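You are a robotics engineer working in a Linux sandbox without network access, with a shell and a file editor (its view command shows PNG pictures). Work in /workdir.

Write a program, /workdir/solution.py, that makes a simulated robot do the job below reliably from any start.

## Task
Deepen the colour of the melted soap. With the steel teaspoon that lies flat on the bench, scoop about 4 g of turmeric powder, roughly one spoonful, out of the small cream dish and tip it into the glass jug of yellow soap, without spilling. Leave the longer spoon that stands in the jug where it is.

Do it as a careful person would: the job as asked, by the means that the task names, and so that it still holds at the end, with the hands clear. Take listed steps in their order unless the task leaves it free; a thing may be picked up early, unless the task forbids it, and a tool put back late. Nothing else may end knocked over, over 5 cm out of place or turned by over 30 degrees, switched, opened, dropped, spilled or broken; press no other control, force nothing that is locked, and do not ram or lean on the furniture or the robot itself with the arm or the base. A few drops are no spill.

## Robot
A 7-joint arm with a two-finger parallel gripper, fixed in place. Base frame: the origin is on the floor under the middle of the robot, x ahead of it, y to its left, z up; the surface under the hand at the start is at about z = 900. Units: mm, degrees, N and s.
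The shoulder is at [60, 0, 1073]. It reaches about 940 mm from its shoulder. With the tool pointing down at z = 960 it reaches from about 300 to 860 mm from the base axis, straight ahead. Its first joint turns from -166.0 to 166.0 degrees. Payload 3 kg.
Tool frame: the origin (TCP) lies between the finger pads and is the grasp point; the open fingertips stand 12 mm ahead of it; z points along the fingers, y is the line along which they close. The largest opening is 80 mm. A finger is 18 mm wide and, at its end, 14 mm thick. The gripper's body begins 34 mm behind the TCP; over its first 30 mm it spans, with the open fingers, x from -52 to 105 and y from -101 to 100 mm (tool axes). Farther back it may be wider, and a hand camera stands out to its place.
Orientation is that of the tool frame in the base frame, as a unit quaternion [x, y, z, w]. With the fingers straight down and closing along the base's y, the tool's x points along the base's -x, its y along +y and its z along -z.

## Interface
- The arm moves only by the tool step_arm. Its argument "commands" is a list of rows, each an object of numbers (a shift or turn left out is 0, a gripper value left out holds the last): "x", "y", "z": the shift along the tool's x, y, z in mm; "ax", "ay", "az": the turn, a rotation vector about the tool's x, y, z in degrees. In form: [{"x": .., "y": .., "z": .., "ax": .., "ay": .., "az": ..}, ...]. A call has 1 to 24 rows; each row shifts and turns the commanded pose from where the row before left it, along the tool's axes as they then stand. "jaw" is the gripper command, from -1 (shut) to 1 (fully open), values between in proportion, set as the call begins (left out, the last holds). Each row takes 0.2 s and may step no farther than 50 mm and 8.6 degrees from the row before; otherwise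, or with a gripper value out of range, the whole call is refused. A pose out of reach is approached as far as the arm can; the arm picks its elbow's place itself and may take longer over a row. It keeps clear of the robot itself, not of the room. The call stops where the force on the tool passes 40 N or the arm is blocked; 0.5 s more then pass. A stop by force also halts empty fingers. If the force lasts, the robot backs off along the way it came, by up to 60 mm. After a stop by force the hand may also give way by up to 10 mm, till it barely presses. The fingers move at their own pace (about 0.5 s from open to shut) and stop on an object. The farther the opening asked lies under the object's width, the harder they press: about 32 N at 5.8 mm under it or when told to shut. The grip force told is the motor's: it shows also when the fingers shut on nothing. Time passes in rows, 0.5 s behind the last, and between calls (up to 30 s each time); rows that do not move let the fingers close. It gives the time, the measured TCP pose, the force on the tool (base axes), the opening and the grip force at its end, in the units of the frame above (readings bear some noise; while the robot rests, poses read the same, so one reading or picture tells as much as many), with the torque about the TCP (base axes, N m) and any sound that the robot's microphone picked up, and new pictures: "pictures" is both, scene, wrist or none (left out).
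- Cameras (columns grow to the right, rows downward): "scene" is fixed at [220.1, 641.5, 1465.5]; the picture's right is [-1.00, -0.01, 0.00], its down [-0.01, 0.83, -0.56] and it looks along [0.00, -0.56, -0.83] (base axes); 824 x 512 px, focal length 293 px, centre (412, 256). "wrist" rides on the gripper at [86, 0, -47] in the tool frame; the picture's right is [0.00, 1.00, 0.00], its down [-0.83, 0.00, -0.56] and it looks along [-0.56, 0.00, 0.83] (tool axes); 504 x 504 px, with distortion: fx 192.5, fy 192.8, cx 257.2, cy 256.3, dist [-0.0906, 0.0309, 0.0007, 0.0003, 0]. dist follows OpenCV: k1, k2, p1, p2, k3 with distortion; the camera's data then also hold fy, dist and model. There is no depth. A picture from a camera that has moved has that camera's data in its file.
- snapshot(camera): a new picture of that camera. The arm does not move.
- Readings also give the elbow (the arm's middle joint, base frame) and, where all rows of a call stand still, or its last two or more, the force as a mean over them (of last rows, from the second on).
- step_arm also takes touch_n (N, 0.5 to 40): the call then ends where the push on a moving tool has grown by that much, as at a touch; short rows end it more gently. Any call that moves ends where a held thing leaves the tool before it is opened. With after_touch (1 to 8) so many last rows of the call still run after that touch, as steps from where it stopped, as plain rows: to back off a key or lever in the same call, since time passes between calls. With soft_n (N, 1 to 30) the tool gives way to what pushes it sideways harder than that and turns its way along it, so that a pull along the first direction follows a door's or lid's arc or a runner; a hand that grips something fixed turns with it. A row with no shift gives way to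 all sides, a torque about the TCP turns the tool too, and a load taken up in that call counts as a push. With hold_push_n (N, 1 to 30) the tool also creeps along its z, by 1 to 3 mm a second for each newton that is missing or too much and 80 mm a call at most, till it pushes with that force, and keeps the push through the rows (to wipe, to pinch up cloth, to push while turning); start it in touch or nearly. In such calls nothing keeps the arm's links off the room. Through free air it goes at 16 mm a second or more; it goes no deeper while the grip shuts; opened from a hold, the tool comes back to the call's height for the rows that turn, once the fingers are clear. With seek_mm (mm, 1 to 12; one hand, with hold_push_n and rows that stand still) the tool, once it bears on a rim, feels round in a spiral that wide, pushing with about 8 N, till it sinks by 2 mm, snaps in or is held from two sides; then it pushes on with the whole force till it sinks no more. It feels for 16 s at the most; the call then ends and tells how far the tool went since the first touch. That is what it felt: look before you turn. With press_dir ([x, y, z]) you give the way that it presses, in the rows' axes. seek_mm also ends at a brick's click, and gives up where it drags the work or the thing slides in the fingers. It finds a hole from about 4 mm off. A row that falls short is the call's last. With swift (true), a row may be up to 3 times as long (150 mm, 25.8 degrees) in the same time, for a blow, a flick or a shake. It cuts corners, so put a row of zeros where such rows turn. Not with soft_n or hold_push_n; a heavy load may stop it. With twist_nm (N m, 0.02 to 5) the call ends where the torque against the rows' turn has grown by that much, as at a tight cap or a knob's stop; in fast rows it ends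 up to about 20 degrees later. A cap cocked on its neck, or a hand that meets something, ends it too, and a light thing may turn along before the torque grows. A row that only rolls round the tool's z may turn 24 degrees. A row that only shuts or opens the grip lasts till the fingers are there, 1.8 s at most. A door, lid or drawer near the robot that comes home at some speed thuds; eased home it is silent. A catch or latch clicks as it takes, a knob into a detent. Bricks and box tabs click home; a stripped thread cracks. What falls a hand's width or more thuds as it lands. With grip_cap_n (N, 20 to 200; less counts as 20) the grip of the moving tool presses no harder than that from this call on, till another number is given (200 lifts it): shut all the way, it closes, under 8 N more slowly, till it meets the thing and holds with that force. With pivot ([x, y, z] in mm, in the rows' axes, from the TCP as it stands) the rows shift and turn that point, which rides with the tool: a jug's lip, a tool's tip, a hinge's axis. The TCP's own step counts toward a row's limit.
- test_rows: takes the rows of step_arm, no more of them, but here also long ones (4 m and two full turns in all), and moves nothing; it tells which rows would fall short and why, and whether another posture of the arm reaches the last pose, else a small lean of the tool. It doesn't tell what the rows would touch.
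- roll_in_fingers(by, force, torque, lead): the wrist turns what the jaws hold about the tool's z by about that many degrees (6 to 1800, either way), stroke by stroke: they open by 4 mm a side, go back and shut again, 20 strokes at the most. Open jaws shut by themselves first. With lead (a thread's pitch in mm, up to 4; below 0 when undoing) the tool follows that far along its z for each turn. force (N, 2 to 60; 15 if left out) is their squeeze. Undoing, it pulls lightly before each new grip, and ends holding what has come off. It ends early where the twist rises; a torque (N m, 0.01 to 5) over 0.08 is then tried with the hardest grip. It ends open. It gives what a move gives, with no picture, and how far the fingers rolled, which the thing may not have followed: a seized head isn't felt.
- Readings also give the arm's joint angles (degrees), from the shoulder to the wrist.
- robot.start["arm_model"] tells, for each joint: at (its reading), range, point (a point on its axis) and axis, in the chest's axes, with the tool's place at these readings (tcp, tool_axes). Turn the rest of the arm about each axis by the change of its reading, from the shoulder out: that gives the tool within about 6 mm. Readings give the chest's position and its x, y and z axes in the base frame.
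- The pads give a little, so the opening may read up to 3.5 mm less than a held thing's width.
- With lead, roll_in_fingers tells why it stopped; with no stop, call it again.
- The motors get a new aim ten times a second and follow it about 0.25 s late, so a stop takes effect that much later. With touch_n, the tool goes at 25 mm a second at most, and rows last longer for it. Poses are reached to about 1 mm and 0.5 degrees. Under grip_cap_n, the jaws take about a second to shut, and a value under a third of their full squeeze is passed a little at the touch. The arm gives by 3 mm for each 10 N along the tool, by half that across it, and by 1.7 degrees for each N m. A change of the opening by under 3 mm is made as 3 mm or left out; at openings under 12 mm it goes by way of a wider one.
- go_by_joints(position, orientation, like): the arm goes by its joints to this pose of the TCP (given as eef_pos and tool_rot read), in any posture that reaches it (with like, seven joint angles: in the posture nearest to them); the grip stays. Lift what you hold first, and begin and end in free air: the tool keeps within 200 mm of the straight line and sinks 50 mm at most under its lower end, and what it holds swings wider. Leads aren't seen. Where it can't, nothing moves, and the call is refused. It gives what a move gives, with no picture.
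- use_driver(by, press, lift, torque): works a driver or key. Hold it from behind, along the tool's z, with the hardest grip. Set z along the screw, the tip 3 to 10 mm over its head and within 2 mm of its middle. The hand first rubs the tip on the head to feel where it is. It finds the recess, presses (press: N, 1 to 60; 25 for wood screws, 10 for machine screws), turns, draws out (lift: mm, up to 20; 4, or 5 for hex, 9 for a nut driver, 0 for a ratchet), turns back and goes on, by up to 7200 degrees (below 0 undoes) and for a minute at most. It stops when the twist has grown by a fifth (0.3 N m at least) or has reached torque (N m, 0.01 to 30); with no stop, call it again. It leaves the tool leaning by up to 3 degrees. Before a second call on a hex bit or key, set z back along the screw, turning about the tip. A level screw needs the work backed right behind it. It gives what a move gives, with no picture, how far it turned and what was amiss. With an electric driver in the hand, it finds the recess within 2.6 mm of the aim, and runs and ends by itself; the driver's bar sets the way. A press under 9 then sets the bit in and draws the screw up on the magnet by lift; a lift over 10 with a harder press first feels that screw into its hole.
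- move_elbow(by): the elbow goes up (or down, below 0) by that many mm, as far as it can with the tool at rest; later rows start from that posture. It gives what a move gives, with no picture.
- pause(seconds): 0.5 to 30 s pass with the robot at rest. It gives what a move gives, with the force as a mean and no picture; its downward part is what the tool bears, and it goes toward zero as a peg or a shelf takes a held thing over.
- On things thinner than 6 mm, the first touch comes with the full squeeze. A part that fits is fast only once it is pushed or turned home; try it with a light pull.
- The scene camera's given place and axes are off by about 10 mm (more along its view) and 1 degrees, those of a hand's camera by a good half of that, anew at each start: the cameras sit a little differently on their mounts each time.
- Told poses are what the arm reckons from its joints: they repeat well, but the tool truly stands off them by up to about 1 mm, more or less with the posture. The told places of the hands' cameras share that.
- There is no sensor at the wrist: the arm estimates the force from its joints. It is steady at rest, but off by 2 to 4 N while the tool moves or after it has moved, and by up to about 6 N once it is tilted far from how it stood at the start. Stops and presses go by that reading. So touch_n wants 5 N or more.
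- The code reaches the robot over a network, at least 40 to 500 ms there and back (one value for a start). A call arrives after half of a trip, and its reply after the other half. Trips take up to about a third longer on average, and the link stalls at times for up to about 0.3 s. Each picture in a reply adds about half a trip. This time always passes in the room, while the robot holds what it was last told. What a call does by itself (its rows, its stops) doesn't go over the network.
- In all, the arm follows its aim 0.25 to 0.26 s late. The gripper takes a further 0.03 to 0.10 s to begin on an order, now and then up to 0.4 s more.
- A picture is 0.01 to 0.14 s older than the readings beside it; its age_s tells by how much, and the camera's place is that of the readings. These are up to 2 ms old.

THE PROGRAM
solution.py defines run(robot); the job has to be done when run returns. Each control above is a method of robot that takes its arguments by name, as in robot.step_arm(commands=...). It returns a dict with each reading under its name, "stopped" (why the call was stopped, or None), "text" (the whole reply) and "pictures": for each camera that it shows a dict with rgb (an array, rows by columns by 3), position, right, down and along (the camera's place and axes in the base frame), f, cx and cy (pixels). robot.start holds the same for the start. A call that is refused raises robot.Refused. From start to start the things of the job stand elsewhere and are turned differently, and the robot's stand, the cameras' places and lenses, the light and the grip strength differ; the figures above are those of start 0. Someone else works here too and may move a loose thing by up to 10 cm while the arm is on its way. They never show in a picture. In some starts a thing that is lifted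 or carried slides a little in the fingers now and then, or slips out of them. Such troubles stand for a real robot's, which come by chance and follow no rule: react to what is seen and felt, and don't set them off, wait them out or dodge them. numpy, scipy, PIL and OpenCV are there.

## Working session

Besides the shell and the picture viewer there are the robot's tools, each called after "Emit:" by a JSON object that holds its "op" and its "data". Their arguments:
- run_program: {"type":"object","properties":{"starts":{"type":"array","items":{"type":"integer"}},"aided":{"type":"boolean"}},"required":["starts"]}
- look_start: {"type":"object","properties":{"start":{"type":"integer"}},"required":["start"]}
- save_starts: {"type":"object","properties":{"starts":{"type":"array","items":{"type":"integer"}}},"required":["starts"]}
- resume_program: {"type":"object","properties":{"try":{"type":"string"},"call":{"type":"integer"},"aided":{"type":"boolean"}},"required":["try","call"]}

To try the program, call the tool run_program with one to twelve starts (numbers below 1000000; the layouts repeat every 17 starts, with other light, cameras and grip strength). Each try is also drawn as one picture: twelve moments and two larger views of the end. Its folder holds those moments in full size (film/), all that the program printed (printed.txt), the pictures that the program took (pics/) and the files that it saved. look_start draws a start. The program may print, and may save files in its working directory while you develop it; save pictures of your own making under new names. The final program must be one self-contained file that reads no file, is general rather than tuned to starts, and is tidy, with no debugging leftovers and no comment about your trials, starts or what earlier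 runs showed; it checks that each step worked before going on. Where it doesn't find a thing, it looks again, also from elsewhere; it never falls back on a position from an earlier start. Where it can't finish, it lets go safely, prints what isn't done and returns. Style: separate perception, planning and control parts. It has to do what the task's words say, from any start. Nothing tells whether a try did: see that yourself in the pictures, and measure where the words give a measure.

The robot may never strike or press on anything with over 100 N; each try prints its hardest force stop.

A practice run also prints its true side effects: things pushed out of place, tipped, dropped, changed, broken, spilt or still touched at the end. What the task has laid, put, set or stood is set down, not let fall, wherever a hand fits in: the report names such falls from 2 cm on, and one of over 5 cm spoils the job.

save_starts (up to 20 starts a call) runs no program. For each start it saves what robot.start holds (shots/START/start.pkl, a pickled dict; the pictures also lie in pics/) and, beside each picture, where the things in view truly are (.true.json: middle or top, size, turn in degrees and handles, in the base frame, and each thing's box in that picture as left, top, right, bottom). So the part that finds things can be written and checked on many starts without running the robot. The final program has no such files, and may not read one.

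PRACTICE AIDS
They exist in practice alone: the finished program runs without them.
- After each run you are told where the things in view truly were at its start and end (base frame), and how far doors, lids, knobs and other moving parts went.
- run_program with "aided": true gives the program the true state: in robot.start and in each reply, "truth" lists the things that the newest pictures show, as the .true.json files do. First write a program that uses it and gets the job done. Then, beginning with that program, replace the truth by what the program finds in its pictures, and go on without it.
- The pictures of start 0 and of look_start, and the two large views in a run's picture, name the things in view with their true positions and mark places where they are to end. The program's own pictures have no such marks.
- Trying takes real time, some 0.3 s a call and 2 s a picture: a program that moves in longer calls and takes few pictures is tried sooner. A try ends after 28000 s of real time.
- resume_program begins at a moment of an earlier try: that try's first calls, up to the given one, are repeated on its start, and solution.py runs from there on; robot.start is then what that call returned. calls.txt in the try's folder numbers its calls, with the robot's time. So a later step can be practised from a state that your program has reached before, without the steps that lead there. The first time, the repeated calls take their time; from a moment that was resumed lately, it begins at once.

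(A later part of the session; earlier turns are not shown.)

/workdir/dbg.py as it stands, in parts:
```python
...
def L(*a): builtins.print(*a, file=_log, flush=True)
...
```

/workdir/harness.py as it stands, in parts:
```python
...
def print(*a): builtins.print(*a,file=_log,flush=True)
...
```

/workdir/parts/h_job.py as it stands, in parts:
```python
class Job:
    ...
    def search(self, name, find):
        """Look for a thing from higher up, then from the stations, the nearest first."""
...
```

Emit:
{"op": "run_program", "data": {"starts": [208,210,211,217,205,216,206,207], "aided": true}}

```text
start 208: the program ran to its end; ended at 76 s after 45 calls; force stops 0; side effects: none; picture: runs/024_start208/film.png
truly, at the start (base frame, mm): teaspoon middle [179.0, 568.0, 907.0], turned 100.0 degrees; small dish middle [282.0, 468.0, 916.0], turned -149.0 degrees; glass measuring jug middle [558.0, 461.0, 954.0], turned 152.0 degrees; kitchen scale tare button middle [208.0, 675.0, 919.0], slid to -0.0 (shut 0.0, open 2.0)
truly, at the end (base frame, mm): teaspoon middle [178.0, 569.0, 907.0], turned 84.0 degrees; small dish middle [282.0, 468.0, 916.0], turned -149.0 degrees; glass measuring jug middle [558.0, 461.0, 954.0], turned 152.0 degrees; kitchen scale tare button middle [208.0, 675.0, 919.0], slid to -0.0 (shut 0.0, open 2.0); kitchen scale middle [230.0, 774.0, 909.0], turned -45.0 degrees; microwave time dial middle [64.0, 943.0, 1046.0], turned to 0.0 degrees (shut 0.0, open 330.0); stirring spoon middle [567.0, 496.0, 965.0], turned -147.0 degrees; cube of soap base middle [365.0, 899.0, 916.0], turned -45.0 degrees; cube of soap base middle [342.0, 920.0, 916.0], turned -39.0 degrees
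truly, parts that move: kitchen scale tare button slides from 0 (shut) to 2 (open) mm: -0 at the start, -0 to -0 on the way, -0 at the end; spray button slides from 0 (shut) to 6 (open) mm: -0 at the start, -0 to -0 on the way, -0 at the end; microwave time dial turns from 0 (shut) to 330 (open) degrees: 0 at the start, 0 to 0 on the way, 0 at the end

start 210: the program ran to its end; ended at 151 s after 84 calls; force stops 0; side effects: none; picture: runs/024_start210/film.png
truly, at the start (base frame, mm): teaspoon middle [8.0, 571.0, 907.0], turned 110.0 degrees; small dish middle [305.0, 337.0, 916.0], turned -38.0 degrees; glass measuring jug middle [558.0, 461.0, 954.0], turned 152.0 degrees; kitchen scale tare button middle [208.0, 675.0, 919.0], slid to -0.0 (shut 0.0, open 2.0)
truly, at the end (base frame, mm): teaspoon middle [9.0, 571.0, 907.0], turned 110.0 degrees; small dish middle [305.0, 337.0, 916.0], turned -38.0 degrees; glass measuring jug middle [558.0, 461.0, 954.0], turned 152.0 degrees; kitchen scale tare button middle [208.0, 675.0, 919.0], slid to -0.0 (shut 0.0, open 2.0); kitchen scale middle [230.0, 774.0, 909.0], turned -45.0 degrees
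truly, parts that move: kitchen scale tare button slides from 0 (shut) to 2 (open) mm: -0 at the start, -0 to -0 on the way, -0 at the end; spray button slides from 0 (shut) to 6 (open) mm: -0 at the start, -0 to -0 on the way, -0 at the end

start 211: the program ran to its end; ended at 100 s after 56 calls; force stops 0; side effects: none; picture: runs/024_start211/film.png
truly, at the start (base frame, mm): teaspoon middle [-11.0, 514.0, 907.0], turned 103.0 degrees; small dish middle [241.0, 360.0, 916.0], turned -134.0 degrees; glass measuring jug middle [523.0, 426.0, 954.0], turned 152.0 degrees; kitchen scale tare button middle [172.0, 639.0, 919.0], slid to -0.0 (shut 0.0, open 2.0)
truly, at the end (base frame, mm): teaspoon middle [-11.0, 515.0, 907.0], turned 103.0 degrees; small dish middle [241.0, 360.0, 916.0], turned -134.0 degrees; glass measuring jug middle [523.0, 426.0, 954.0], turned 152.0 degrees; kitchen scale tare button middle [172.0, 639.0, 919.0], slid to -0.0 (shut 0.0, open 2.0); kitchen scale middle [194.0, 739.0, 909.0], turned -45.0 degrees
truly, parts that move: kitchen scale tare button slides from 0 (shut) to 2 (open) mm: -0 at the start, -0 to -0 on the way, -0 at the end; spray button slides from 0 (shut) to 6 (open) mm: -0 at the start, -0 to -0 on the way, -0 at the end; microwave time dial turns from 0 (shut) to 330 (open) degrees: 0 at the start, 0 to 0 on the way, 0 at the end; microwave start button slides from 0 (shut) to 2 (open) mm: -0 at the start, -0 to -0 on the way, -0 at the end

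start 217: the program ran to its end; ended at 230 s after 162 calls; force stops 0; side effects: teaspoon tipped; picture: runs/024_start217/film.png
truly, at the start (base frame, mm): teaspoon middle [62.0, 508.0, 907.0], turned 117.0 degrees; small dish middle [484.0, 592.0, 916.0], turned 62.0 degrees; glass measuring jug middle [593.0, 426.0, 954.0], turned 151.0 degrees; stirring spoon middle [602.0, 460.0, 965.0], turned -147.0 degrees; kitchen scale tare button middle [243.0, 639.0, 919.0], slid to -0.0 (shut 0.0, open 2.0); lemongrass oil bottle middle [680.0, 485.0, 939.0], turned -35.0 degrees
truly, at the end (base frame, mm): teaspoon middle [116.0, 579.0, 908.0], turned 137.0 degrees; small dish middle [484.0, 592.0, 916.0], turned 62.0 degrees; glass measuring jug middle [593.0, 426.0, 954.0], turned 151.0 degrees; kitchen scale tare button middle [243.0, 639.0, 919.0], slid to -0.0 (shut 0.0, open 2.0); kitchen scale middle [265.0, 739.0, 909.0], turned -45.0 degrees; microwave time dial middle [100.0, 908.0, 1046.0], turned to 0.0 degrees (shut 0.0, open 330.0); microwave start button middle [122.0, 899.0, 946.0], slid to -0.0 (shut 0.0, open 2.0); microwave stop button middle [91.0, 930.0, 946.0], slid to -0.0 (shut 0.0, open 2.0)
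truly, parts that move: kitchen scale tare button slides from 0 (shut) to 2 (open) mm: -0 at the start, -0 to -0 on the way, -0 at the end; spray button slides from 0 (shut) to 6 (open) mm: -0 at the start, -0 to -0 on the way, -0 at the end; microwave time dial turns from 0 (shut) to 330 (open) degrees: 0 at the start, 0 to 0 on the way, 0 at the end; microwave start button slides from 0 (shut) to 2 (open) mm: -0 at the start, -0 to -0 on the way, -0 at the end; microwave stop button slides from 0 (shut) to 2 (open) mm: -0 at the start, -0 to -0 on the way, -0 at the end

start 205: the program ran to its end; ended at 88 s after 45 calls; force stops 0; side effects: none; picture: runs/024_start205/film.png
truly, at the start (base frame, mm): teaspoon middle [308.0, 288.0, 907.0], turned 31.0 degrees; small dish middle [359.0, 542.0, 916.0], turned -161.0 degrees; glass measuring jug middle [558.0, 390.0, 954.0], turned 151.0 degrees; kitchen scale tare button middle [208.0, 604.0, 919.0], slid to -0.0 (shut 0.0, open 2.0); kitchen scale middle [230.0, 704.0, 909.0], turned -45.0 degrees
truly, at the end (base frame, mm): teaspoon middle [307.0, 288.0, 907.0], turned 31.0 degrees; small dish middle [359.0, 542.0, 916.0], turned -161.0 degrees; glass measuring jug middle [558.0, 390.0, 954.0], turned 151.0 degrees; stirring spoon middle [567.0, 425.0, 965.0], turned -147.0 degrees; kitchen scale tare button middle [208.0, 604.0, 919.0], slid to -0.0 (shut 0.0, open 2.0); lemongrass oil bottle middle [645.0, 450.0, 939.0], turned -35.0 degrees
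truly, parts that move: kitchen scale tare button slides from 0 (shut) to 2 (open) mm: -0 at the start, -0 to -0 on the way, -0 at the end; spray button slides from 0 (shut) to 6 (open) mm: -0 at the start, -0 to -0 on the way, -0 at the end; microwave start button slides from 0 (shut) to 2 (open) mm: -0 at the start, -0 to -0 on the way, -0 at the end; microwave time dial turns from 0 (shut) to 330 (open) degrees: 0 at the start, 0 to 0 on the way, 0 at the end; microwave stop button slides from 0 (shut) to 2 (open) mm: -0 at the start, -0 to -0 on the way, -0 at the end

start 216: the program ran to its end; ended at 72 s after 45 calls; force stops 0; side effects: none; picture: runs/024_start216/film.png
truly, at the start (base frame, mm): teaspoon middle [234.0, 264.0, 907.0], turned -24.0 degrees; small dish middle [251.0, 402.0, 916.0], turned -90.0 degrees; glass measuring jug middle [558.0, 390.0, 954.0], turned 151.0 degrees; stirring spoon middle [567.0, 425.0, 965.0], turned -147.0 degrees; kitchen scale tare button middle [208.0, 604.0, 919.0], slid to -0.0 (shut 0.0, open 2.0); kitchen scale middle [230.0, 704.0, 909.0], turned -45.0 degrees; lemongrass oil bottle middle [645.0, 450.0, 939.0], turned -35.0 degrees
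truly, at the end (base frame, mm): teaspoon middle [234.0, 263.0, 907.0], turned -24.0 degrees; small dish middle [251.0, 402.0, 916.0], turned -90.0 degrees; glass measuring jug middle [558.0, 390.0, 954.0], turned 151.0 degrees; kitchen scale tare button middle [208.0, 604.0, 919.0], slid to -0.0 (shut 0.0, open 2.0); stirring spoon middle [567.0, 425.0, 965.0], turned -147.0 degrees
truly, parts that move: kitchen scale tare button slides from 0 (shut) to 2 (open) mm: -0 at the start, -0 to -0 on the way, -0 at the end; spray button slides from 0 (shut) to 6 (open) mm: -0 at the start, -0 to -0 on the way, -0 at the end; microwave start button slides from 0 (shut) to 2 (open) mm: -0 at the start, -0 to -0 on the way, -0 at the end; microwave time dial turns from 0 (shut) to 330 (open) degrees: 0 at the start, 0 to 0 on the way, 0 at the end; microwave stop button slides from 0 (shut) to 2 (open) mm: -0 at the start, -0 to -0 on the way, -0 at the end

start 206: the program ran to its end; ended at 89 s after 47 calls; force stops 0; side effects: none; picture: runs/024_start206/film.png
truly, at the start (base frame, mm): teaspoon middle [76.0, 714.0, 907.0], turned 83.0 degrees; small dish middle [335.0, 670.0, 916.0], turned 138.0 degrees; glass measuring jug middle [593.0, 496.0, 954.0], turned 152.0 degrees; stirring spoon middle [602.0, 531.0, 965.0], turned -147.0 degrees
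truly, at the end (base frame, mm): teaspoon middle [76.0, 715.0, 907.0], turned 83.0 degrees; small dish middle [335.0, 670.0, 916.0], turned 138.0 degrees; glass measuring jug middle [593.0, 496.0, 954.0], turned 152.0 degrees; kitchen scale tare button middle [243.0, 710.0, 919.0], slid to -0.0 (shut 0.0, open 2.0); kitchen scale middle [265.0, 810.0, 909.0], turned -45.0 degrees
truly, parts that move: kitchen scale tare button slides from 0 (shut) to 2 (open) mm: -0 at the start, -0 to -0 on the way, -0 at the end; spray button slides from 0 (shut) to 6 (open) mm: -0 at the start, -0 to -0 on the way, -0 at the end

start 207: the program ran to its end; ended at 100 s after 63 calls; force stops 0; side effects: none; picture: runs/024_start207/film.png
truly, at the start (base frame, mm): teaspoon middle [111.0, 477.0, 907.0], turned -65.0 degrees; small dish middle [197.0, 313.0, 916.0], turned 77.0 degrees; glass measuring jug middle [487.0, 461.0, 954.0], turned 151.0 degrees; soap mould middle [622.0, 233.0, 914.0], turned -45.0 degrees; stirring spoon middle [496.0, 495.0, 965.0], turned -147.0 degrees; soap mould middle [711.0, 145.0, 914.0], turned -45.0 degrees; soap mould middle [693.0, 304.0, 914.0], turned -45.0 degrees
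truly, at the end (base frame, mm): teaspoon middle [186.0, 538.0, 907.0], turned -66.0 degrees; small dish middle [197.0, 313.0, 916.0], turned 77.0 degrees; glass measuring jug middle [487.0, 461.0, 954.0], turned 151.0 degrees; kitchen scale tare button middle [137.0, 675.0, 919.0], slid to -0.0 (shut 0.0, open 2.0); kitchen scale middle [159.0, 774.0, 909.0], turned -45.0 degrees; stirring spoon middle [496.0, 495.0, 965.0], turned -147.0 degrees; melting jug middle [445.0, 841.0, 972.0], turned -15.0 degrees; cube of soap base middle [271.0, 920.0, 916.0], turned -39.0 degrees; cube of soap base middle [318.0, 920.0, 916.0], turned -51.0 degrees; cube of soap base middle [248.0, 944.0, 916.0], turned -47.0 degrees; lemongrass oil bottle middle [574.0, 521.0, 939.0], turned -35.0 degrees; microwave start button middle [16.0, 934.0, 946.0], slid to -0.0 (shut 0.0, open 2.0)
truly, parts that move: spray button slides from 0 (shut) to 6 (open) mm: -0 at the start, -0 to -0 on the way, -0 at the end; kitchen scale tare button slides from 0 (shut) to 2 (open) mm: -0 at the start, -0 to -0 on the way, -0 at the end; microwave time dial turns from 0 (shut) to 330 (open) degrees: 0 at the start, 0 to 0 on the way, 0 at the end; microwave start button slides from 0 (shut) to 2 (open) mm: -0 at the start, -0 to -0 on the way, -0 at the end
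```

```bash
cd /workdir && python rep.py 024; cat runs/024_start217/printed.txt; grep -v '^   step' runs/024_start217/log.txt | cut -c1-230
```

```text
205(L1) agr0.94 st42 A+-2 g6.2 tw345 [0.4 -0.6 0.5] [-0.3 -0.5 -3. ] q0.98 p0.79 tw275 [-0.6 0.1 0.2] [-0.1 1.3 -3.9] q0.69 p0.00 [0.1 -0.2 0.4] [-0.4 -0.5 -3.4] q0.96 lay search spoon_
206(L2) agr0.97 st45 A+-3 g6.4 tw85 [-0.6 -1.2 -0.4] [-0.4 0.2 -1.6] q0.92 p0.77 tw265 [-0.9 -0.4 -6.9] [-0.3 15. -1.4] q0.69 p0.00 [-0.6 -0.5 -0.6] [-0.3 0.2 -2.3] q0.90 lay search spoon_
207(L3) agr0.96 st42 A+15 touch err [0.1 0.4 3.4] level_ A+-1 g6.7 tw275 [-1.1 -1.6 -1. ] [-0.3 0.6 -1.9] q0.96 p0.77 tw265 [-0.4 -2. -1.6] [-0.4 1.2 -2.3] q0.64 p0.00 [-0.2 -1.2 -0.7] [-0.2 0.3 -2.9] q0.92 lay search spoon_
208(L4) agr0.95 st42 A+-2 g6.2 tw275 [-2.6 -1. 1.6] [-0.2 -1. -1.6] q0.94 p0.90 tw265 [-10.2 -1.9 -11.1] [-0.1 7.7 2. ] q0.65 p0.02 [-11.9 -0.1 -14.6] [0.1 9.1 -1.7] q0.92 lay search spoon_
210(L6) agr0.97 st45 A+-4 g6.7 SLIP search spoon_! A+2 g6.7 SLIP search spoon_! A+-1 g6.7 tw275 [1.4 -1.1 -4.5] [0.1 2.7 0.5] q0.98 p0.84 tw265 [-0. -0.8 -10.7] [0.3 12.2 -1. ] q0.67 p0.00 SLIP search spoon_! A+3 g6.5 [-1. -0. 0.4] [-0. -0.3 1.7] q0.96 lay search spoon_
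211(L7) agr0.96 st42 A+-4 g6.5 tw275 [0.4 0.3 -1.3] [-0. 0.7 -0.8] q0.97 p0.65 tw225 [-0.2 1. -0.4] [-0. 0.1 -0.5] q0.96 p0.87 tw265 [0.1 0.7 -2.7] [-0.1 1.4 0.5] q0.56 p0.00 [-0.5 -1.7 -2.9] [-0.4 1.5 0.2] q0.96 lay search spoon_
216(L12) agr0.92 st42 A+-1 g6.5 tw275 [0.7 -1.5 0.5] [-0. -0.3 -0.9] q0.94 p0.81 tw265 [-1.5 -0.3 -15.2] [-0. 7.4 -3.6] q0.75 p0.00 [-2.2 -1.2 -17.4] [0.2 8.8 1.8] q0.94 lay search spoon_
217(L13) agr0.98 st42 x*20 A+16 touch err [-0.1 -0.1 3.2] level_ x*16 A+-3 g6.5 SLIP search spoon_! A+-1 g6.3 tw285 [-5.8 -1. -9.7] [-0.3 5.9 0. ] q0.98 p0.92 tw265 [-7.8 -0.9 -11.9] [0.2 10.2 -0.5] q0.71 p0.00 SLIP search spoon_! A+-14 touch err [-0. -0. 5.5] level_ A+21 touch err [0.1 0.1 5.5] level_ A+-14 g6.8 [-3.8 0.4 -23.7] [-0. 14.6 1. ] q0.81 lay search spoon_
  look 0 lookfrom ('teasp', [62.0, 508.0, 907.0], 117.0, 0) ('small', [484.0, 592.0, 916.0], 62.0, 0)
  look 1 lookfrom ('teasp', [62.0, 508.0, 907.0], 117.0, 0) ('small', [484.0, 592.0, 916.0], 62.0, 0)
  look 2 lookfrom ('teasp', [62.0, 508.0, 907.0], 117.0, 0) ('small', [484.0, 592.0, 916.0], 62.0, 0)
  look 3 lookfrom ('teasp', [62.0, 508.0, 907.0], 117.0, 0) ('small', [484.0, 592.0, 916.0], 62.0, 0)
survey spoon [ 61.6 506.6 117.4  -2.6] dish [483.  590.5] jug [574.6 433.6] stir 42 mount [ 4.7  1.  -6.4  0.2  0.6  0. ] 0.98
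   NOGO 9 twist 275->375 would fall short: row 8 (row 8: joint 1, 7 at its end (1 is at the shoulder); short by 22.0 mm and 0.0 degrees; another posture of the arm reaches the last pose)
   NOGO 9 twist 275->375 would fall short: row 8 (row 8: joint 1, 7 at its end (1 is at the shoulder); short by 22.0 mm and 0.0 degrees; another posture of the arm reaches the last pose)
   NOGO 9 twist 275->375 would fall short: row 8 (row 8: joint 1, 7 at its end (1 is at the shoulder); short by 22.0 mm and 0.0 degrees; another posture of the arm reaches the last pose)
   NOGO 9 twist 275->375 would fall short: row 8 (row 8: joint 1, 7 at its end (1 is at the shoulder); short by 22.0 mm and 0.0 degrees; another posture of the arm reaches the last pose)
  look 4 approachspoon ('teasp', [62.0, 508.0, 907.0], 117.0, 0) ('small', [484.0, 592.0, 916.0], 62.0, 0)
  look 5 approachspoon ('teasp', [117.0, 578.0, 907.0], 122.0, 18) ('small', [484.0, 592.0, 916.0], 62.0, 0)
   NOGO 9 twist 389->375 would fall short: row 7, 8, 9 (row 7: joint 1, 7 at its end (1 is at the shoulder); short by 84.0 mm and 16.0 degrees; another posture of the arm reaches the last pose)
   NOGO 9 twist 389->375 would fall short: row 7, 8, 9 (row 7: joint 1, 7 at its end (1 is at the shoulder); short by 84.0 mm and 16.0 degrees; another posture of the arm reaches the last pose)
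   NOGO 9 twist 389->375 would fall short: row 7, 8, 9 (row 7: joint 1, 7 at its end (1 is at the shoulder); short by 84.0 mm and 16.0 degrees; another posture of the arm reaches the last pose)
   NOGO 9 twist 389->375 would fall short: row 7, 8, 9 (row 7: joint 1, 7 at its end (1 is at the shoulder); short by 84.0 mm and 16.0 degrees; another posture of the arm reaches the last pose)
   NOGO 9 twist 389->375 would fall short: row 7 (row 7: joint 7 at its end (1 is at the shoulder); short by 84.0 mm and 16.0 degrees; another posture of the arm reaches the last pose)
   NOGO 9 twist 389->375 would fall short: row 7, 8, 9 (row 7: joint 1, 7 at its end (1 is at the shoulder); short by 84.0 mm and 16.0 degrees; another posture of the arm reaches the last pose)
   NOGO 9 twist 389->375 would fall short: row 7 (row 7: joint 7 at its end (1 is at the shoulder); short by 84.0 mm and 16.0 degrees; another posture of the arm reaches the last pose)
   NOGO 9 twist 389->375 would fall short: row 7, 8, 9 (row 7: joint 1, 7 at its end (1 is at the shoulder); short by 84.0 mm and 16.0 degrees; another posture of the arm reaches the last pose)
   NOGO 9 twist 389->399 would fall short: row 6, 7, 8, 9 (row 6: joint 1, 7 at its end (1 is at the shoulder); short by 9.0 mm and 0.0 degrees; another posture of the arm reaches the last pose)
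   NOGO 9 twist 389->399 would fall short: row 6, 7, 8, 9 (row 6: joint 1, 7 at its end (1 is at the shoulder); short by 8.0 mm and 0.0 degrees; another posture of the arm reaches the last pose)
   NOGO 9 twist 389->399 would fall short: row 3, 4, 5, 6, 7, 8, 9 (row 3: joint 1, 7 at its end (1 is at the shoulder); short by 4.0 mm and 0.0 degrees; another posture of the arm reaches the last pose)
   NOGO 9 twist 389->399 would fall short: row 6, 7, 8, 9 (row 6: joint 1, 7 at its end (1 is at the shoulder); short by 8.0 mm and 0.0 degrees; another posture of the arm reaches the last pose)
   NOGO 9 twist 389->399 would fall short: row 3, 4, 5, 6, 7, 8, 9 (row 3: joint 1, 7 at its end (1 is at the shoulder); short by 50.0 mm and 0.0 degrees; another posture of the arm reaches the last pose)
   NOGO 9 twist 389->399 would fall short: row 6, 7, 8, 9 (row 6: joint 1, 7 at its end (1 is at the shoulder); short by 8.0 mm and 0.0 degrees; another posture of the arm reaches the last pose)
   NOGO 9 twist 389->399 would fall short: row 2, 3, 4, 5, 6, 7, 8, 9 (row 2: joint 1, 7 at its end (1 is at the shoulder); short by 25.0 mm and 0.0 degrees; another posture of the arm reaches the last pose)
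   NOGO 9 twist 389->399 would fall short: row 6, 7, 8, 9 (row 6: joint 1, 7 at its end (1 is at the shoulder); short by 8.0 mm and 0.0 degrees; another posture of the arm reaches the last pose)
  look 6 approachspoon ('teasp', [117.0, 578.0, 907.0], 122.0, 18) ('small', [484.0, 592.0, 916.0], 62.0, 0)
  look 7 approachspoon ('teasp', [117.0, 578.0, 907.0], 122.0, 18) ('small', [484.0, 592.0, 916.0], 62.0, 0)
approach_spoon True [116.6 577.6 121.6  16.1] mount [ 4.5  1.2 -6.4  0.2  0.6  0. ]
   SHORT t58.4 n9 [146.5 529.1 912. ] err [-0.1 -0.1  3.2] o 0.0 F [-0.8, -1.8, 1.4]  stopped in row 9: the force on the tool changed by as much as was asked; the commanded pose now lies on the row's line, as far along as the tool
level_spoon None
   NOGO 9 twist 41->375 would fall short: row 7 (row 7: joint 7 at its end (1 is at the shoulder); short by 84.0 mm and 16.0 degrees; another posture of the arm reaches the last pose)
   NOGO 9 twist 41->375 would fall short: row 7 (row 7: joint 7 at its end (1 is at the shoulder); short by 84.0 mm and 16.0 degrees; another posture of the arm reaches the last pose)
   NOGO 9 twist 41->375 would fall short: row 7 (row 7: joint 7 at its end (1 is at the shoulder); short by 84.0 mm and 16.0 degrees; another posture of the arm reaches the last pose)
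   NOGO 9 twist 41->375 would fall short: row 7 (row 7: joint 7 at its end (1 is at the shoulder); short by 84.0 mm and 16.0 degrees; another posture of the arm reaches the last pose)
   NOGO 9 twist 41->375 would fall short: row 7 (row 7: joint 7 at its end (1 is at the shoulder); short by 84.0 mm and 16.0 degrees; another posture of the arm reaches the last pose)
   NOGO 9 twist 41->375 would fall short: row 7 (row 7: joint 7 at its end (1 is at the shoulder); short by 84.0 mm and 16.0 degrees; another posture of the arm reaches the last pose)
   NOGO 9 twist 41->375 would fall short: row 7 (row 7: joint 7 at its end (1 is at the shoulder); short by 82.0 mm and 16.0 degrees; another posture of the arm reaches the last pose)
   NOGO 9 twist 41->375 would fall short: row 7 (row 7: joint 7 at its end (1 is at the shoulder); short by 84.0 mm and 16.0 degrees; another posture of the arm reaches the last pose)
   NOGO 9 twist 41->399 would fall short: row 1, 2, 6, 7, 8, 9 (row 1: joint 1, 7 at its end (1 is at the shoulder); short by 51.0 mm and 0.0 degrees; another posture of the arm reaches the last pose)
   NOGO 9 twist 41->399 would fall short: row 1, 2, 6, 7, 8, 9 (row 1: joint 1, 7 at its end (1 is at the shoulder); short by 51.0 mm and 0.0 degrees; another posture of the arm reaches the last pose)
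   NOGO 9 twist 41->399 would fall short: row 1, 2, 6, 7, 8, 9 (row 1: joint 1, 7 at its end (1 is at the shoulder); short by 51.0 mm and 0.0 degrees; another posture of the arm reaches the last pose)
   NOGO 9 twist 41->399 would fall short: row 1, 2, 6, 7, 8, 9 (row 1: joint 1, 7 at its end (1 is at the shoulder); short by 51.0 mm and 0.0 degrees; another posture of the arm reaches the last pose)
   NOGO 9 twist 41->399 would fall short: row 1, 2, 6, 7, 8, 9 (row 1: joint 1, 7 at its end (1 is at the shoulder); short by 51.0 mm and 0.0 degrees; another posture of the arm reaches the last pose)
   NOGO 9 twist 41->399 would fall short: row 1, 2, 3, 6, 7, 8, 9 (row 1: joint 1, 7 at its end (1 is at the shoulder); short by 51.0 mm and 0.0 degrees; another posture of the arm reaches the last pose)
   NOGO 9 twist 41->399 would fall short: row 1, 2, 6 (row 1: joint 1, 7 at its end (1 is at the shoulder); short by 51.0 mm and 0.0 degrees; another posture of the arm reaches the last pose)
   NOGO 9 twist 41->399 would fall short: row 1, 2, 3, 6, 7, 8, 9 (row 1: joint 1, 7 at its end (1 is at the shoulder); short by 51.0 mm and 0.0 degrees; another posture of the arm reaches the last pose)
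  look 8 approachspoon ('teasp', [115.0, 577.0, 907.0], 122.0, 0) ('small', [484.0, 592.0, 916.0], 62.0, 0)
  look 9 approachspoon ('teasp', [115.0, 577.0, 907.0], 122.0, 0) ('small', [484.0, 592.0, 916.0], 62.0, 0)
approach_spoon True [114.5 576.1 121.5  -3. ] mount [ 4.5  1.4 -6.2  0.2  0.6  0. ]
grip True 6.5
pick_up None
   SHORT t85.1 n16 [203.6 504.9 961.9] err [-76.2  50.5  36.8] o 0.0 F [0.1, -1.1, -1.3]  stopped in row 6: the held thing left the tool; the commanded pose is now the measured one  -300.0] chest position: [-0.1, -0.0, 1072.9] che
go_to_work RAISED Dropped()
scoop RAISED Dropped()
  look 10 search ('teasp', [125.0, 555.0, 907.0], 142.0, 3) ('small', [484.0, 592.0, 916.0], 62.0, 0)
search [124.7 553.7 141.7   2.6]
spoon_is_home False
  look 11 approachspoon ('teasp', [125.0, 555.0, 907.0], 142.0, 3) ('small', [484.0, 592.0, 916.0], 62.0, 0)
  look 12 approachspoon ('teasp', [125.0, 555.0, 907.0], 142.0, 3) ('small', [484.0, 592.0, 916.0], 62.0, 0)
approach_spoon True [124.5 554.4 141.6  -0.6] mount [ 4.5  1.2 -6.4  0.2  0.6  0. ]
grip True 6.3
pick_up None
go_to_work twist 285 of [285, 275, 295, 265, 255, 245]
  look 13 hoveroverdish ('teasp', [427.0, 611.0, 969.0], -21.0, 6) ('small', [484.0, 592.0, 916.0], 62.0, 0)
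measure_hold tip [-5.8 -1.  -9.7] ypr [-0.3  5.9  0. ] q0.98
sight [483.9 591. ]
  look 14 scoop ('teasp', [428.0, 613.0, 994.0], -20.0, 55) ('small', [484.0, 592.0, 916.0], 62.0, 0)
follow_slide same
  look 15 scoop ('teasp', [440.0, 608.0, 949.0], -20.0, 6) ('small', [484.0, 592.0, 916.0], 62.0, 0)
powder_share 0.92
scoop None
go_to_work twist 265 of [265, 275, 255, 285, 245, 295]
  look 16 hoveroverjug ('teasp', [524.0, 460.0, 1045.0], -54.0, 6) ('small', [484.0, 592.0, 916.0], 62.0, 0)
sight [575.4 434.4]
  look 17 pour ('teasp', [524.0, 462.0, 1045.0], -55.0, 6) ('small', [484.0, 592.0, 916.0], 62.0, 0)
measure_hold tip [ -7.8  -0.9 -11.9] ypr [ 0.2 10.2 -0.5] q0.71
powder_share 0.00
pour None
   SHORT t144.3 n24 [126.2 563.4 946. ] err [ 78.3 -64.4  78.4] o 0.0 F [1.9, -1.2, 1.0]  stopped in row 16: the held thing left the tool; the commanded pose is now the measured one 0.0, -0.1, 1072.9] chest axes: [[1.0, 0.0, -0.00
lay_down RAISED Dropped()
  look 18 search ('teasp', [231.0, 452.0, 908.0], -135.0, 176) ('small', [484.0, 592.0, 916.0], 62.0, 0)
  look 19 lookfrom ('teasp', [231.0, 452.0, 908.0], -135.0, 176) ('small', [484.0, 592.0, 916.0], 62.0, 0)
  look 20 lookfrom ('teasp', [231.0, 452.0, 908.0], -135.0, 176) ('small', [484.0, 592.0, 916.0], 62.0, 0)
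  look 21 lookfrom ('teasp', [231.0, 452.0, 908.0], -135.0, 176) ('small', [484.0, 592.0, 916.0], 62.0, 0)
search [233.8 453.6 230.    1.1]
spoon_is_home False
  look 22 approachspoon ('teasp', [231.0, 452.0, 908.0], -135.0, 176) ('small', [484.0, 592.0, 916.0], 62.0, 0)
  look 23 approachspoon ('teasp', [231.0, 452.0, 908.0], -135.0, 176) ('small', [484.0, 592.0, 916.0], 62.0, 0)
approach_spoon True [230.4 452.3 221.3 -14.2] mount [ 4.5  0.8 -6.5  0.1  0.6  0. ]
   SHORT t175.8 n9 [273.2 489.9 912. ] err [-0.  -0.   5.5] o 0.0 F [-0.3, -1.9, 1.2]  stopped in row 7: the force on the tool changed by as much as was asked; the commanded pose now lies on the row's line, as far along as the too
level_spoon None
  look 24 approachspoon ('teasp', [232.0, 452.0, 908.0], -135.0, 176) ('small', [484.0, 592.0, 916.0], 62.0, 0)
  look 25 approachspoon ('teasp', [232.0, 452.0, 908.0], -135.0, 176) ('small', [484.0, 592.0, 916.0], 62.0, 0)
approach_spoon True [232.5 452.2 226.9  21. ] mount [ 4.6  0.8 -6.5  0.1  0.6  0. ]
   SHORT t197.8 n9 [271.4 493.8 912. ] err [0.1 0.1 5.5] o 0.0 F [-0.6, -1.8, 0.5]  stopped in row 8: the force on the tool changed by as much as was asked; the commanded pose now lies on the row's line, as far along as the tool g
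level_spoon None
  look 26 approachspoon ('teasp', [232.0, 452.0, 908.0], -135.0, 176) ('small', [484.0, 592.0, 916.0], 62.0, 0)
  look 27 approachspoon ('teasp', [232.0, 452.0, 908.0], -135.0, 176) ('small', [484.0, 592.0, 916.0], 62.0, 0)
approach_spoon True [230.3 452.3 221.2 -13.7] mount [ 4.6  0.8 -6.5  0.1  0.6  0. ]
grip True 6.8
pick_up None
  look 28 laydown ('teasp', [116.0, 575.0, 938.0], 137.0, 175) ('small', [484.0, 592.0, 916.0], 62.0, 0)
measure_hold tip [ -3.8   0.4 -23.7] ypr [-0.  14.6  1. ] q0.81
lay_down None
  look 29 search ('teasp', [116.0, 579.0, 908.0], 137.0, 176) ('small', [484.0, 592.0, 916.0], 62.0, 0)
search [117.4 576.2 134.6 -14.7]
spoon_is_home True
```

View /workdir/runs/024_start217/film.png

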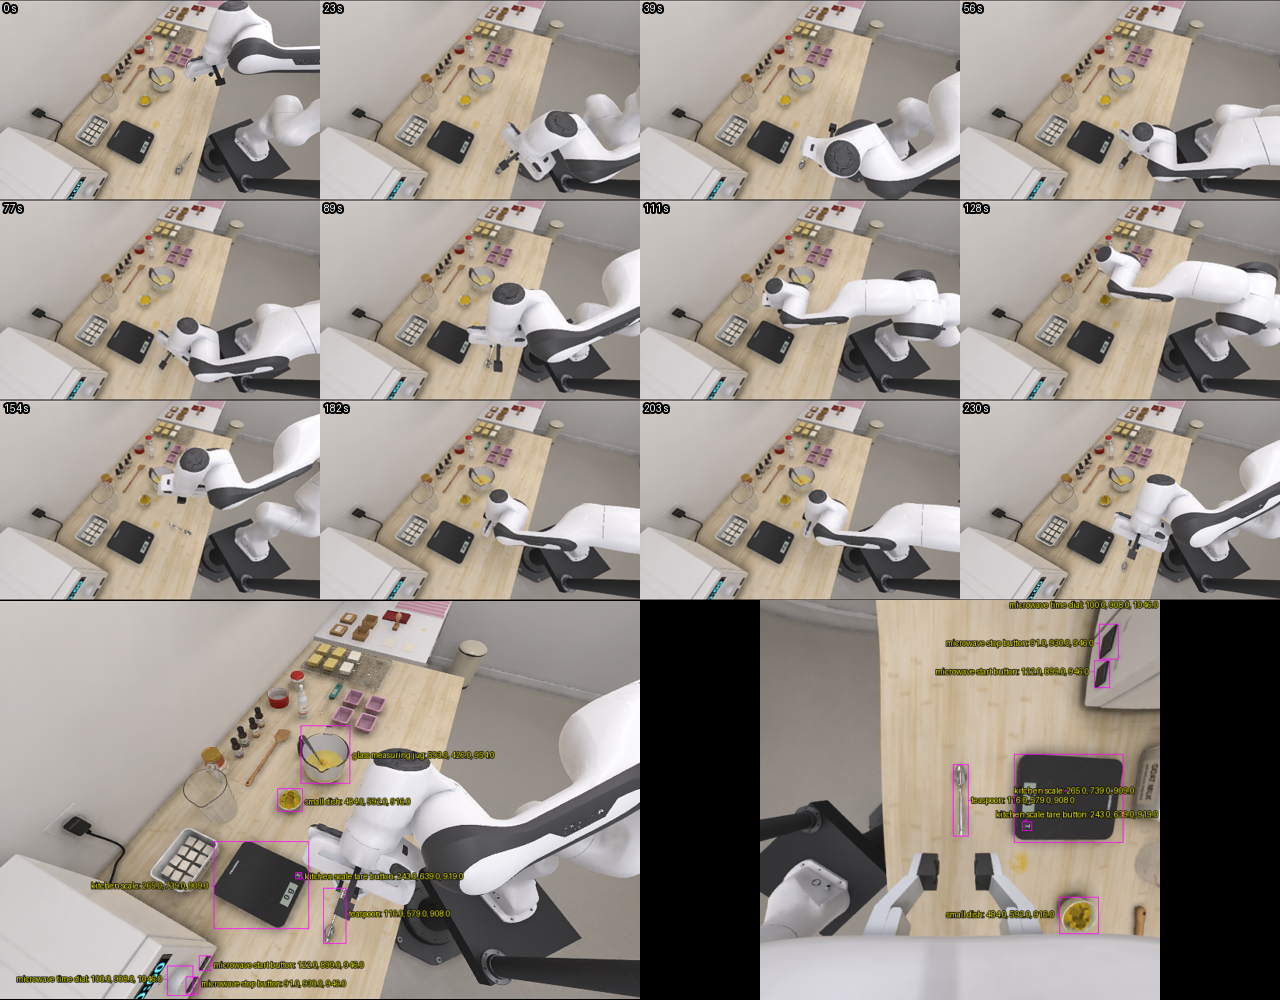

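```bash
cd /workdir && cat > slips.py <<'E'
import glob,re,numpy as np,sys
for d in sorted(glob.glob('runs/*_start*')):
    try: L=open(d+'/log.txt').read().split('\n')
    except: continue
    for i,l in enumerate(L):
        if 'left the tool' in l:
            m=re.search(r't([\d.]+) n(\d+) \[(.*?)\] err \[(.*?)\]',l)
            if not m: print(d,l[:100]); continue
            p=np.array(m[3].split(),float)+np.array(m[4].split(),float)
            nx=next((x for x in L[i:] if 'look' in x and 'teasp' in x),'')
            ph=[x.split()[0] for x in L[i:i+4] if 'RAISED' in x]
            t=re.search(r"\('teasp', (.*?)\), ?|\('teasp', (.*?)\)",nx)
            print(d[5:],'t',m[1],'at',p.round(),ph,(t[1] or t[2]) if t else '')
E
python slips.py; grep -n "SHORT\|pick_up\|pour \|scoop " runs/024_start210/log.txt | cut -c1-150
```

```text
runs/006_start10 goto [ -30.72  598.38 1014.58] err [  1.22  -0.58 -47.48] [ 0.05 -0.13  0.04] stopped in row 4: the 
runs/006_start10 goto [ -35.41  598.74 1064.58] err [28.51 -5.44  0.42] [-0.01  0.02  0.89] stopped in row 15: the he
runs/007_start0 goto [ 91.98 574.08 958.74] err [ 0.22 -0.78 -1.54] [ 0.16 -0.07  0.12] stopped in row 5: the held t
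runs/007_start0 goto [ 90.98 580.08 928.74] err [-3.88 -7.48  7.26] [-0.11  0.14  0.11] stopped in row 4: the held t
runs/007_start10 goto [  6.76 572.86 958.74] err [ 0.34 -0.46  0.86] [-0.01 -0.11  0.11] stopped in row 2: the held t
runs/007_start11 goto [189.92 546.8  958.74] err [-15.02   7.7   -0.34] [-0.04  0.17 -0.1 ] stopped in row 1: the hel
runs/007_start11 goto [208.08 557.58 958.74] err [ 0.02 -0.28  0.36] [0.09 0.27 0.07] stopped in row 5: the held thin
013_start26 t 31.9 at [ 73. 595. 949.] ['pick_up'] [61.0, 582.0, 907.0], -131.0, 5
013_start26 t 260.2 at [ 76. 593. 940.] [] [43.0, 592.0, 907.0], -125.0, 13
014_start41 t 30.5 at [ 16. 484. 971.] ['go_to_work', 'scoop'] [-3.0, 495.0, 907.0], 99.0, 18
015_start37 t 29.1 at [100. 499. 948.] ['pick_up'] [110.0, 479.0, 907.0], -65.0, 5
015_start37 t 46.3 at [122. 364. 976.] ['go_to_work', 'scoop'] [128.0, 406.0, 907.0], -43.0, 13
015_start37 t 80.0 at [110. 421. 951.] ['pick_up'] [120.0, 413.0, 907.0], -43.0, 0
015_start41 t 28.5 at [ -4. 490. 950.] ['pick_up'] [-9.0, 508.0, 907.0], 102.0, 0
015_start41 t 45.6 at [ 80. 454. 974.] ['go_to_work', 'scoop'] [71.0, 478.0, 907.0], 59.0, 0
015_start43 t 35.5 at [ 208.  503. 1068.] ['go_to_work', 'scoop'] [171.0, 522.0, 907.0], -92.0, 13
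023_start153 t 64.2 at [197. 429. 968.] ['go_to_work', 'scoop'] [155.0, 404.0, 907.0], -148.0, 13
023_start45 t 73.9 at [148. 482. 969.] ['go_to_work', 'scoop'] [160.0, 489.0, 907.0], -99.0, 13
023_start47 t 60.4 at [135. 468. 957.] ['go_to_work', 'scoop'] [108.0, 467.0, 907.0], -165.0, 0
024_start210 t 39.6 at [ 96. 468. 958.] ['go_to_work', 'scoop'] [77.0, 514.0, 907.0], 79.0, 5
024_start210 t 61.1 at [142. 455. 961.] ['go_to_work', 'scoop'] [123.0, 475.0, 907.0], 49.0, 0
024_start210 t 119.9 at [118. 536. 972.] ['lay_down'] [153.0, 556.0, 907.0], 56.0, 5
024_start217 t 85.1 at [127. 555. 999.] ['go_to_work', 'scoop'] [125.0, 555.0, 907.0], 142.0, 3
024_start217 t 144.3 at [ 204.  499. 1024.] ['lay_down'] [231.0, 452.0, 908.0], -135.0, 176
20:pick_up None
21:   SHORT t39.6 n21 [238.8 376.5 979.9] err [-143.1   92.   -21.5] o 0.0 F [-1.0, 0.0, 1.3]  stopped in row 8: the held thing left the tool; the com
23:scoop RAISED Dropped()
38:pick_up None
39:   SHORT t61.1 n16 [238.8 376.5 979.9] err [-96.9  78.8 -18.9] o 0.0 F [-1.0, 0.0, 1.0]  stopped in row 7: the held thing left the tool; the comman
41:scoop RAISED Dropped()
56:pick_up None
63:  look 13 scoop ('teasp', [254.0, 368.0, 994.0], -31.0, 55) ('small', [305.0, 337.0, 916.0], -38.0, 0)
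67:  look 14 scoop ('teasp', [265.0, 360.0, 949.0], -31.0, 7) ('small', [305.0, 337.0, 916.0], -38.0, 0)
69:scoop None
78:  look 16 pour ('teasp', [487.0, 495.0, 1044.0], -51.0, 6) ('small', [305.0, 337.0, 916.0], -38.0, 0)
81:pour None
82:   SHORT t119.9 n24 [ 16.9 545.4 945.4] err [100.6  -9.6  26.8] o 0.0 F [1.1, 0.8, 1.6]  stopped in row 18: the held thing left the tool; the comma
98:pick_up None
```

```bash
cd /workdir && cat t19.py; cat dv.py; python rep.py 023 | grep -o '^[0-9]*(L[0-9]*)\|p0\.[0-9]*\|p1\.00' | tr '\n' ' '; echo; python rep.py 015 | grep -o '^[0-9]*(L[0-9]*)\|p0\.[0-9]*\|p1\.00' | tr '\n' ' '; ls runs/023_start43 runs/024_start205
```

```text
import sys,glob,pickle,cv2,numpy as np
cols=[]
for a in sys.argv[1:]:
    d,g=a.split(':'); col=[]
    for t in ('scoop','hoveroverjug'):
        f=sorted(glob.glob(f'runs/{d}/snap*_{t}.pkl'))
        im=pickle.load(open(f[-1],'rb'))[1]['pictures']['wrist']['rgb'][100:270,200:315,::-1].copy() if f else np.zeros((170,115,3),np.uint8)
        im=cv2.resize(im,None,fx=1.2,fy=1.2,interpolation=cv2.INTER_CUBIC)
        cv2.putText(im,d.split('start')[-1]+' '+g+'g',(2,18),0,.6,(0,0,255),2); col.append(im)
    cols.append(np.vstack(col))
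cv2.imwrite('v/a.png',np.hstack(cols))
import glob,pickle,time,sys
for _f in sorted(glob.glob('parts/[a-h]_*.py')): exec(open(_f).read())
np.set_printoptions(precision=2,suppress=True,linewidth=200)
def loadv(f,mount):
    last,r=pickle.load(open(f,'rb'))
    v=View(r['pictures']['wrist'],pose(last['eef_pos'],Rotation.from_quat(last['tool_rot']).as_matrix()),mount)
    v.truth={t['name']:t for t in r.get('truth',[])}; v.tag=f.split('_')[-1][:-4]; v.last=last; v.file=f
    return v
def loadrun(d):
    m=CameraMount(); return m,[loadv(f,m) for f in sorted(glob.glob(d+'/snap*.pkl'))]
def off(m): return np.r_[m.offset[:3],np.degrees(m.offset[3:])]
def calib(d):
    m,V=loadrun(d); m.calibrate([v for v in V if v.tag in('lookfrom','survey','jug','dish','spoon')][:6]+[v for v in V if v.tag=='approachspoon'][:2]); return m,V
HOLD=inv(grasp_pose((0,0,0)))@Teaspoon.lying(0,0,0)
43(L9) p0.98 45(L11) p0.90 47(L13) p0.99 49(L15) p0.76 100(L15) p0.92 121(L2) p1.00 123(L4) p0.95 129(L10) p0.97 139(L3) p0.65 146(L10) p0.83 153(L0) p0.92 159(L6) p0.99 
34(L0) p0.98 37(L3) p0.94 39(L5) p1.00 41(L7) p1.00 43(L9) 44(L10) p0.85 46(L12) p0.78 47(L13) 48(L14) p0.97 49(L15) runs/023_start43:
calls.txt
film
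film.png
log.txt
pics
printed.txt
snap00_lookfrom.pkl
snap01_lookfrom.pkl
snap02_lookfrom.pkl
snap03_lookfrom.pkl
snap04_approachspoon.pkl
snap05_approachspoon.pkl
snap06_approachspoon.pkl
snap07_approachspoon.pkl
snap08_approachspoon.pkl
snap09_approachspoon.pkl
snap10_hoveroverdish.pkl
snap11_scoop.pkl
snap12_scoop.pkl
snap13_hoveroverjug.pkl
solution.py

runs/024_start205:
calls.txt
film
film.png
log.txt
pics
printed.txt
snap00_lookfrom.pkl
snap01_lookfrom.pkl
snap02_lookfrom.pkl
snap03_lookfrom.pkl
snap04_approachspoon.pkl
snap05_approachspoon.pkl
snap06_hoveroverdish.pkl
snap07_scoop.pkl
snap08_scoop.pkl
snap09_hoveroverjug.pkl
snap10_pour.pkl
snap11_laydown.pkl
snap12_search.pkl
solution.py
```

```bash
cd /workdir && python t19.py 023_start139:0 023_start49:4 023_start146:4 023_start45:4 023_start100:4 023_start153:5 023_start123:5 023_start43:4 023_start121:5 && cp v/a.png v/b.png && python t19.py 024_start205:? 024_start206:? 024_start207:? 024_start208:? 024_start210:? 024_start211:? 024_start216:? 024_start217:? 015_start46:3 && python -c "
import cv2,numpy as np
cv2.imwrite('v/a.png',np.vstack([cv2.imread('v/b.png'),cv2.imread('v/a.png')]))"
```

```text
(no output)
```

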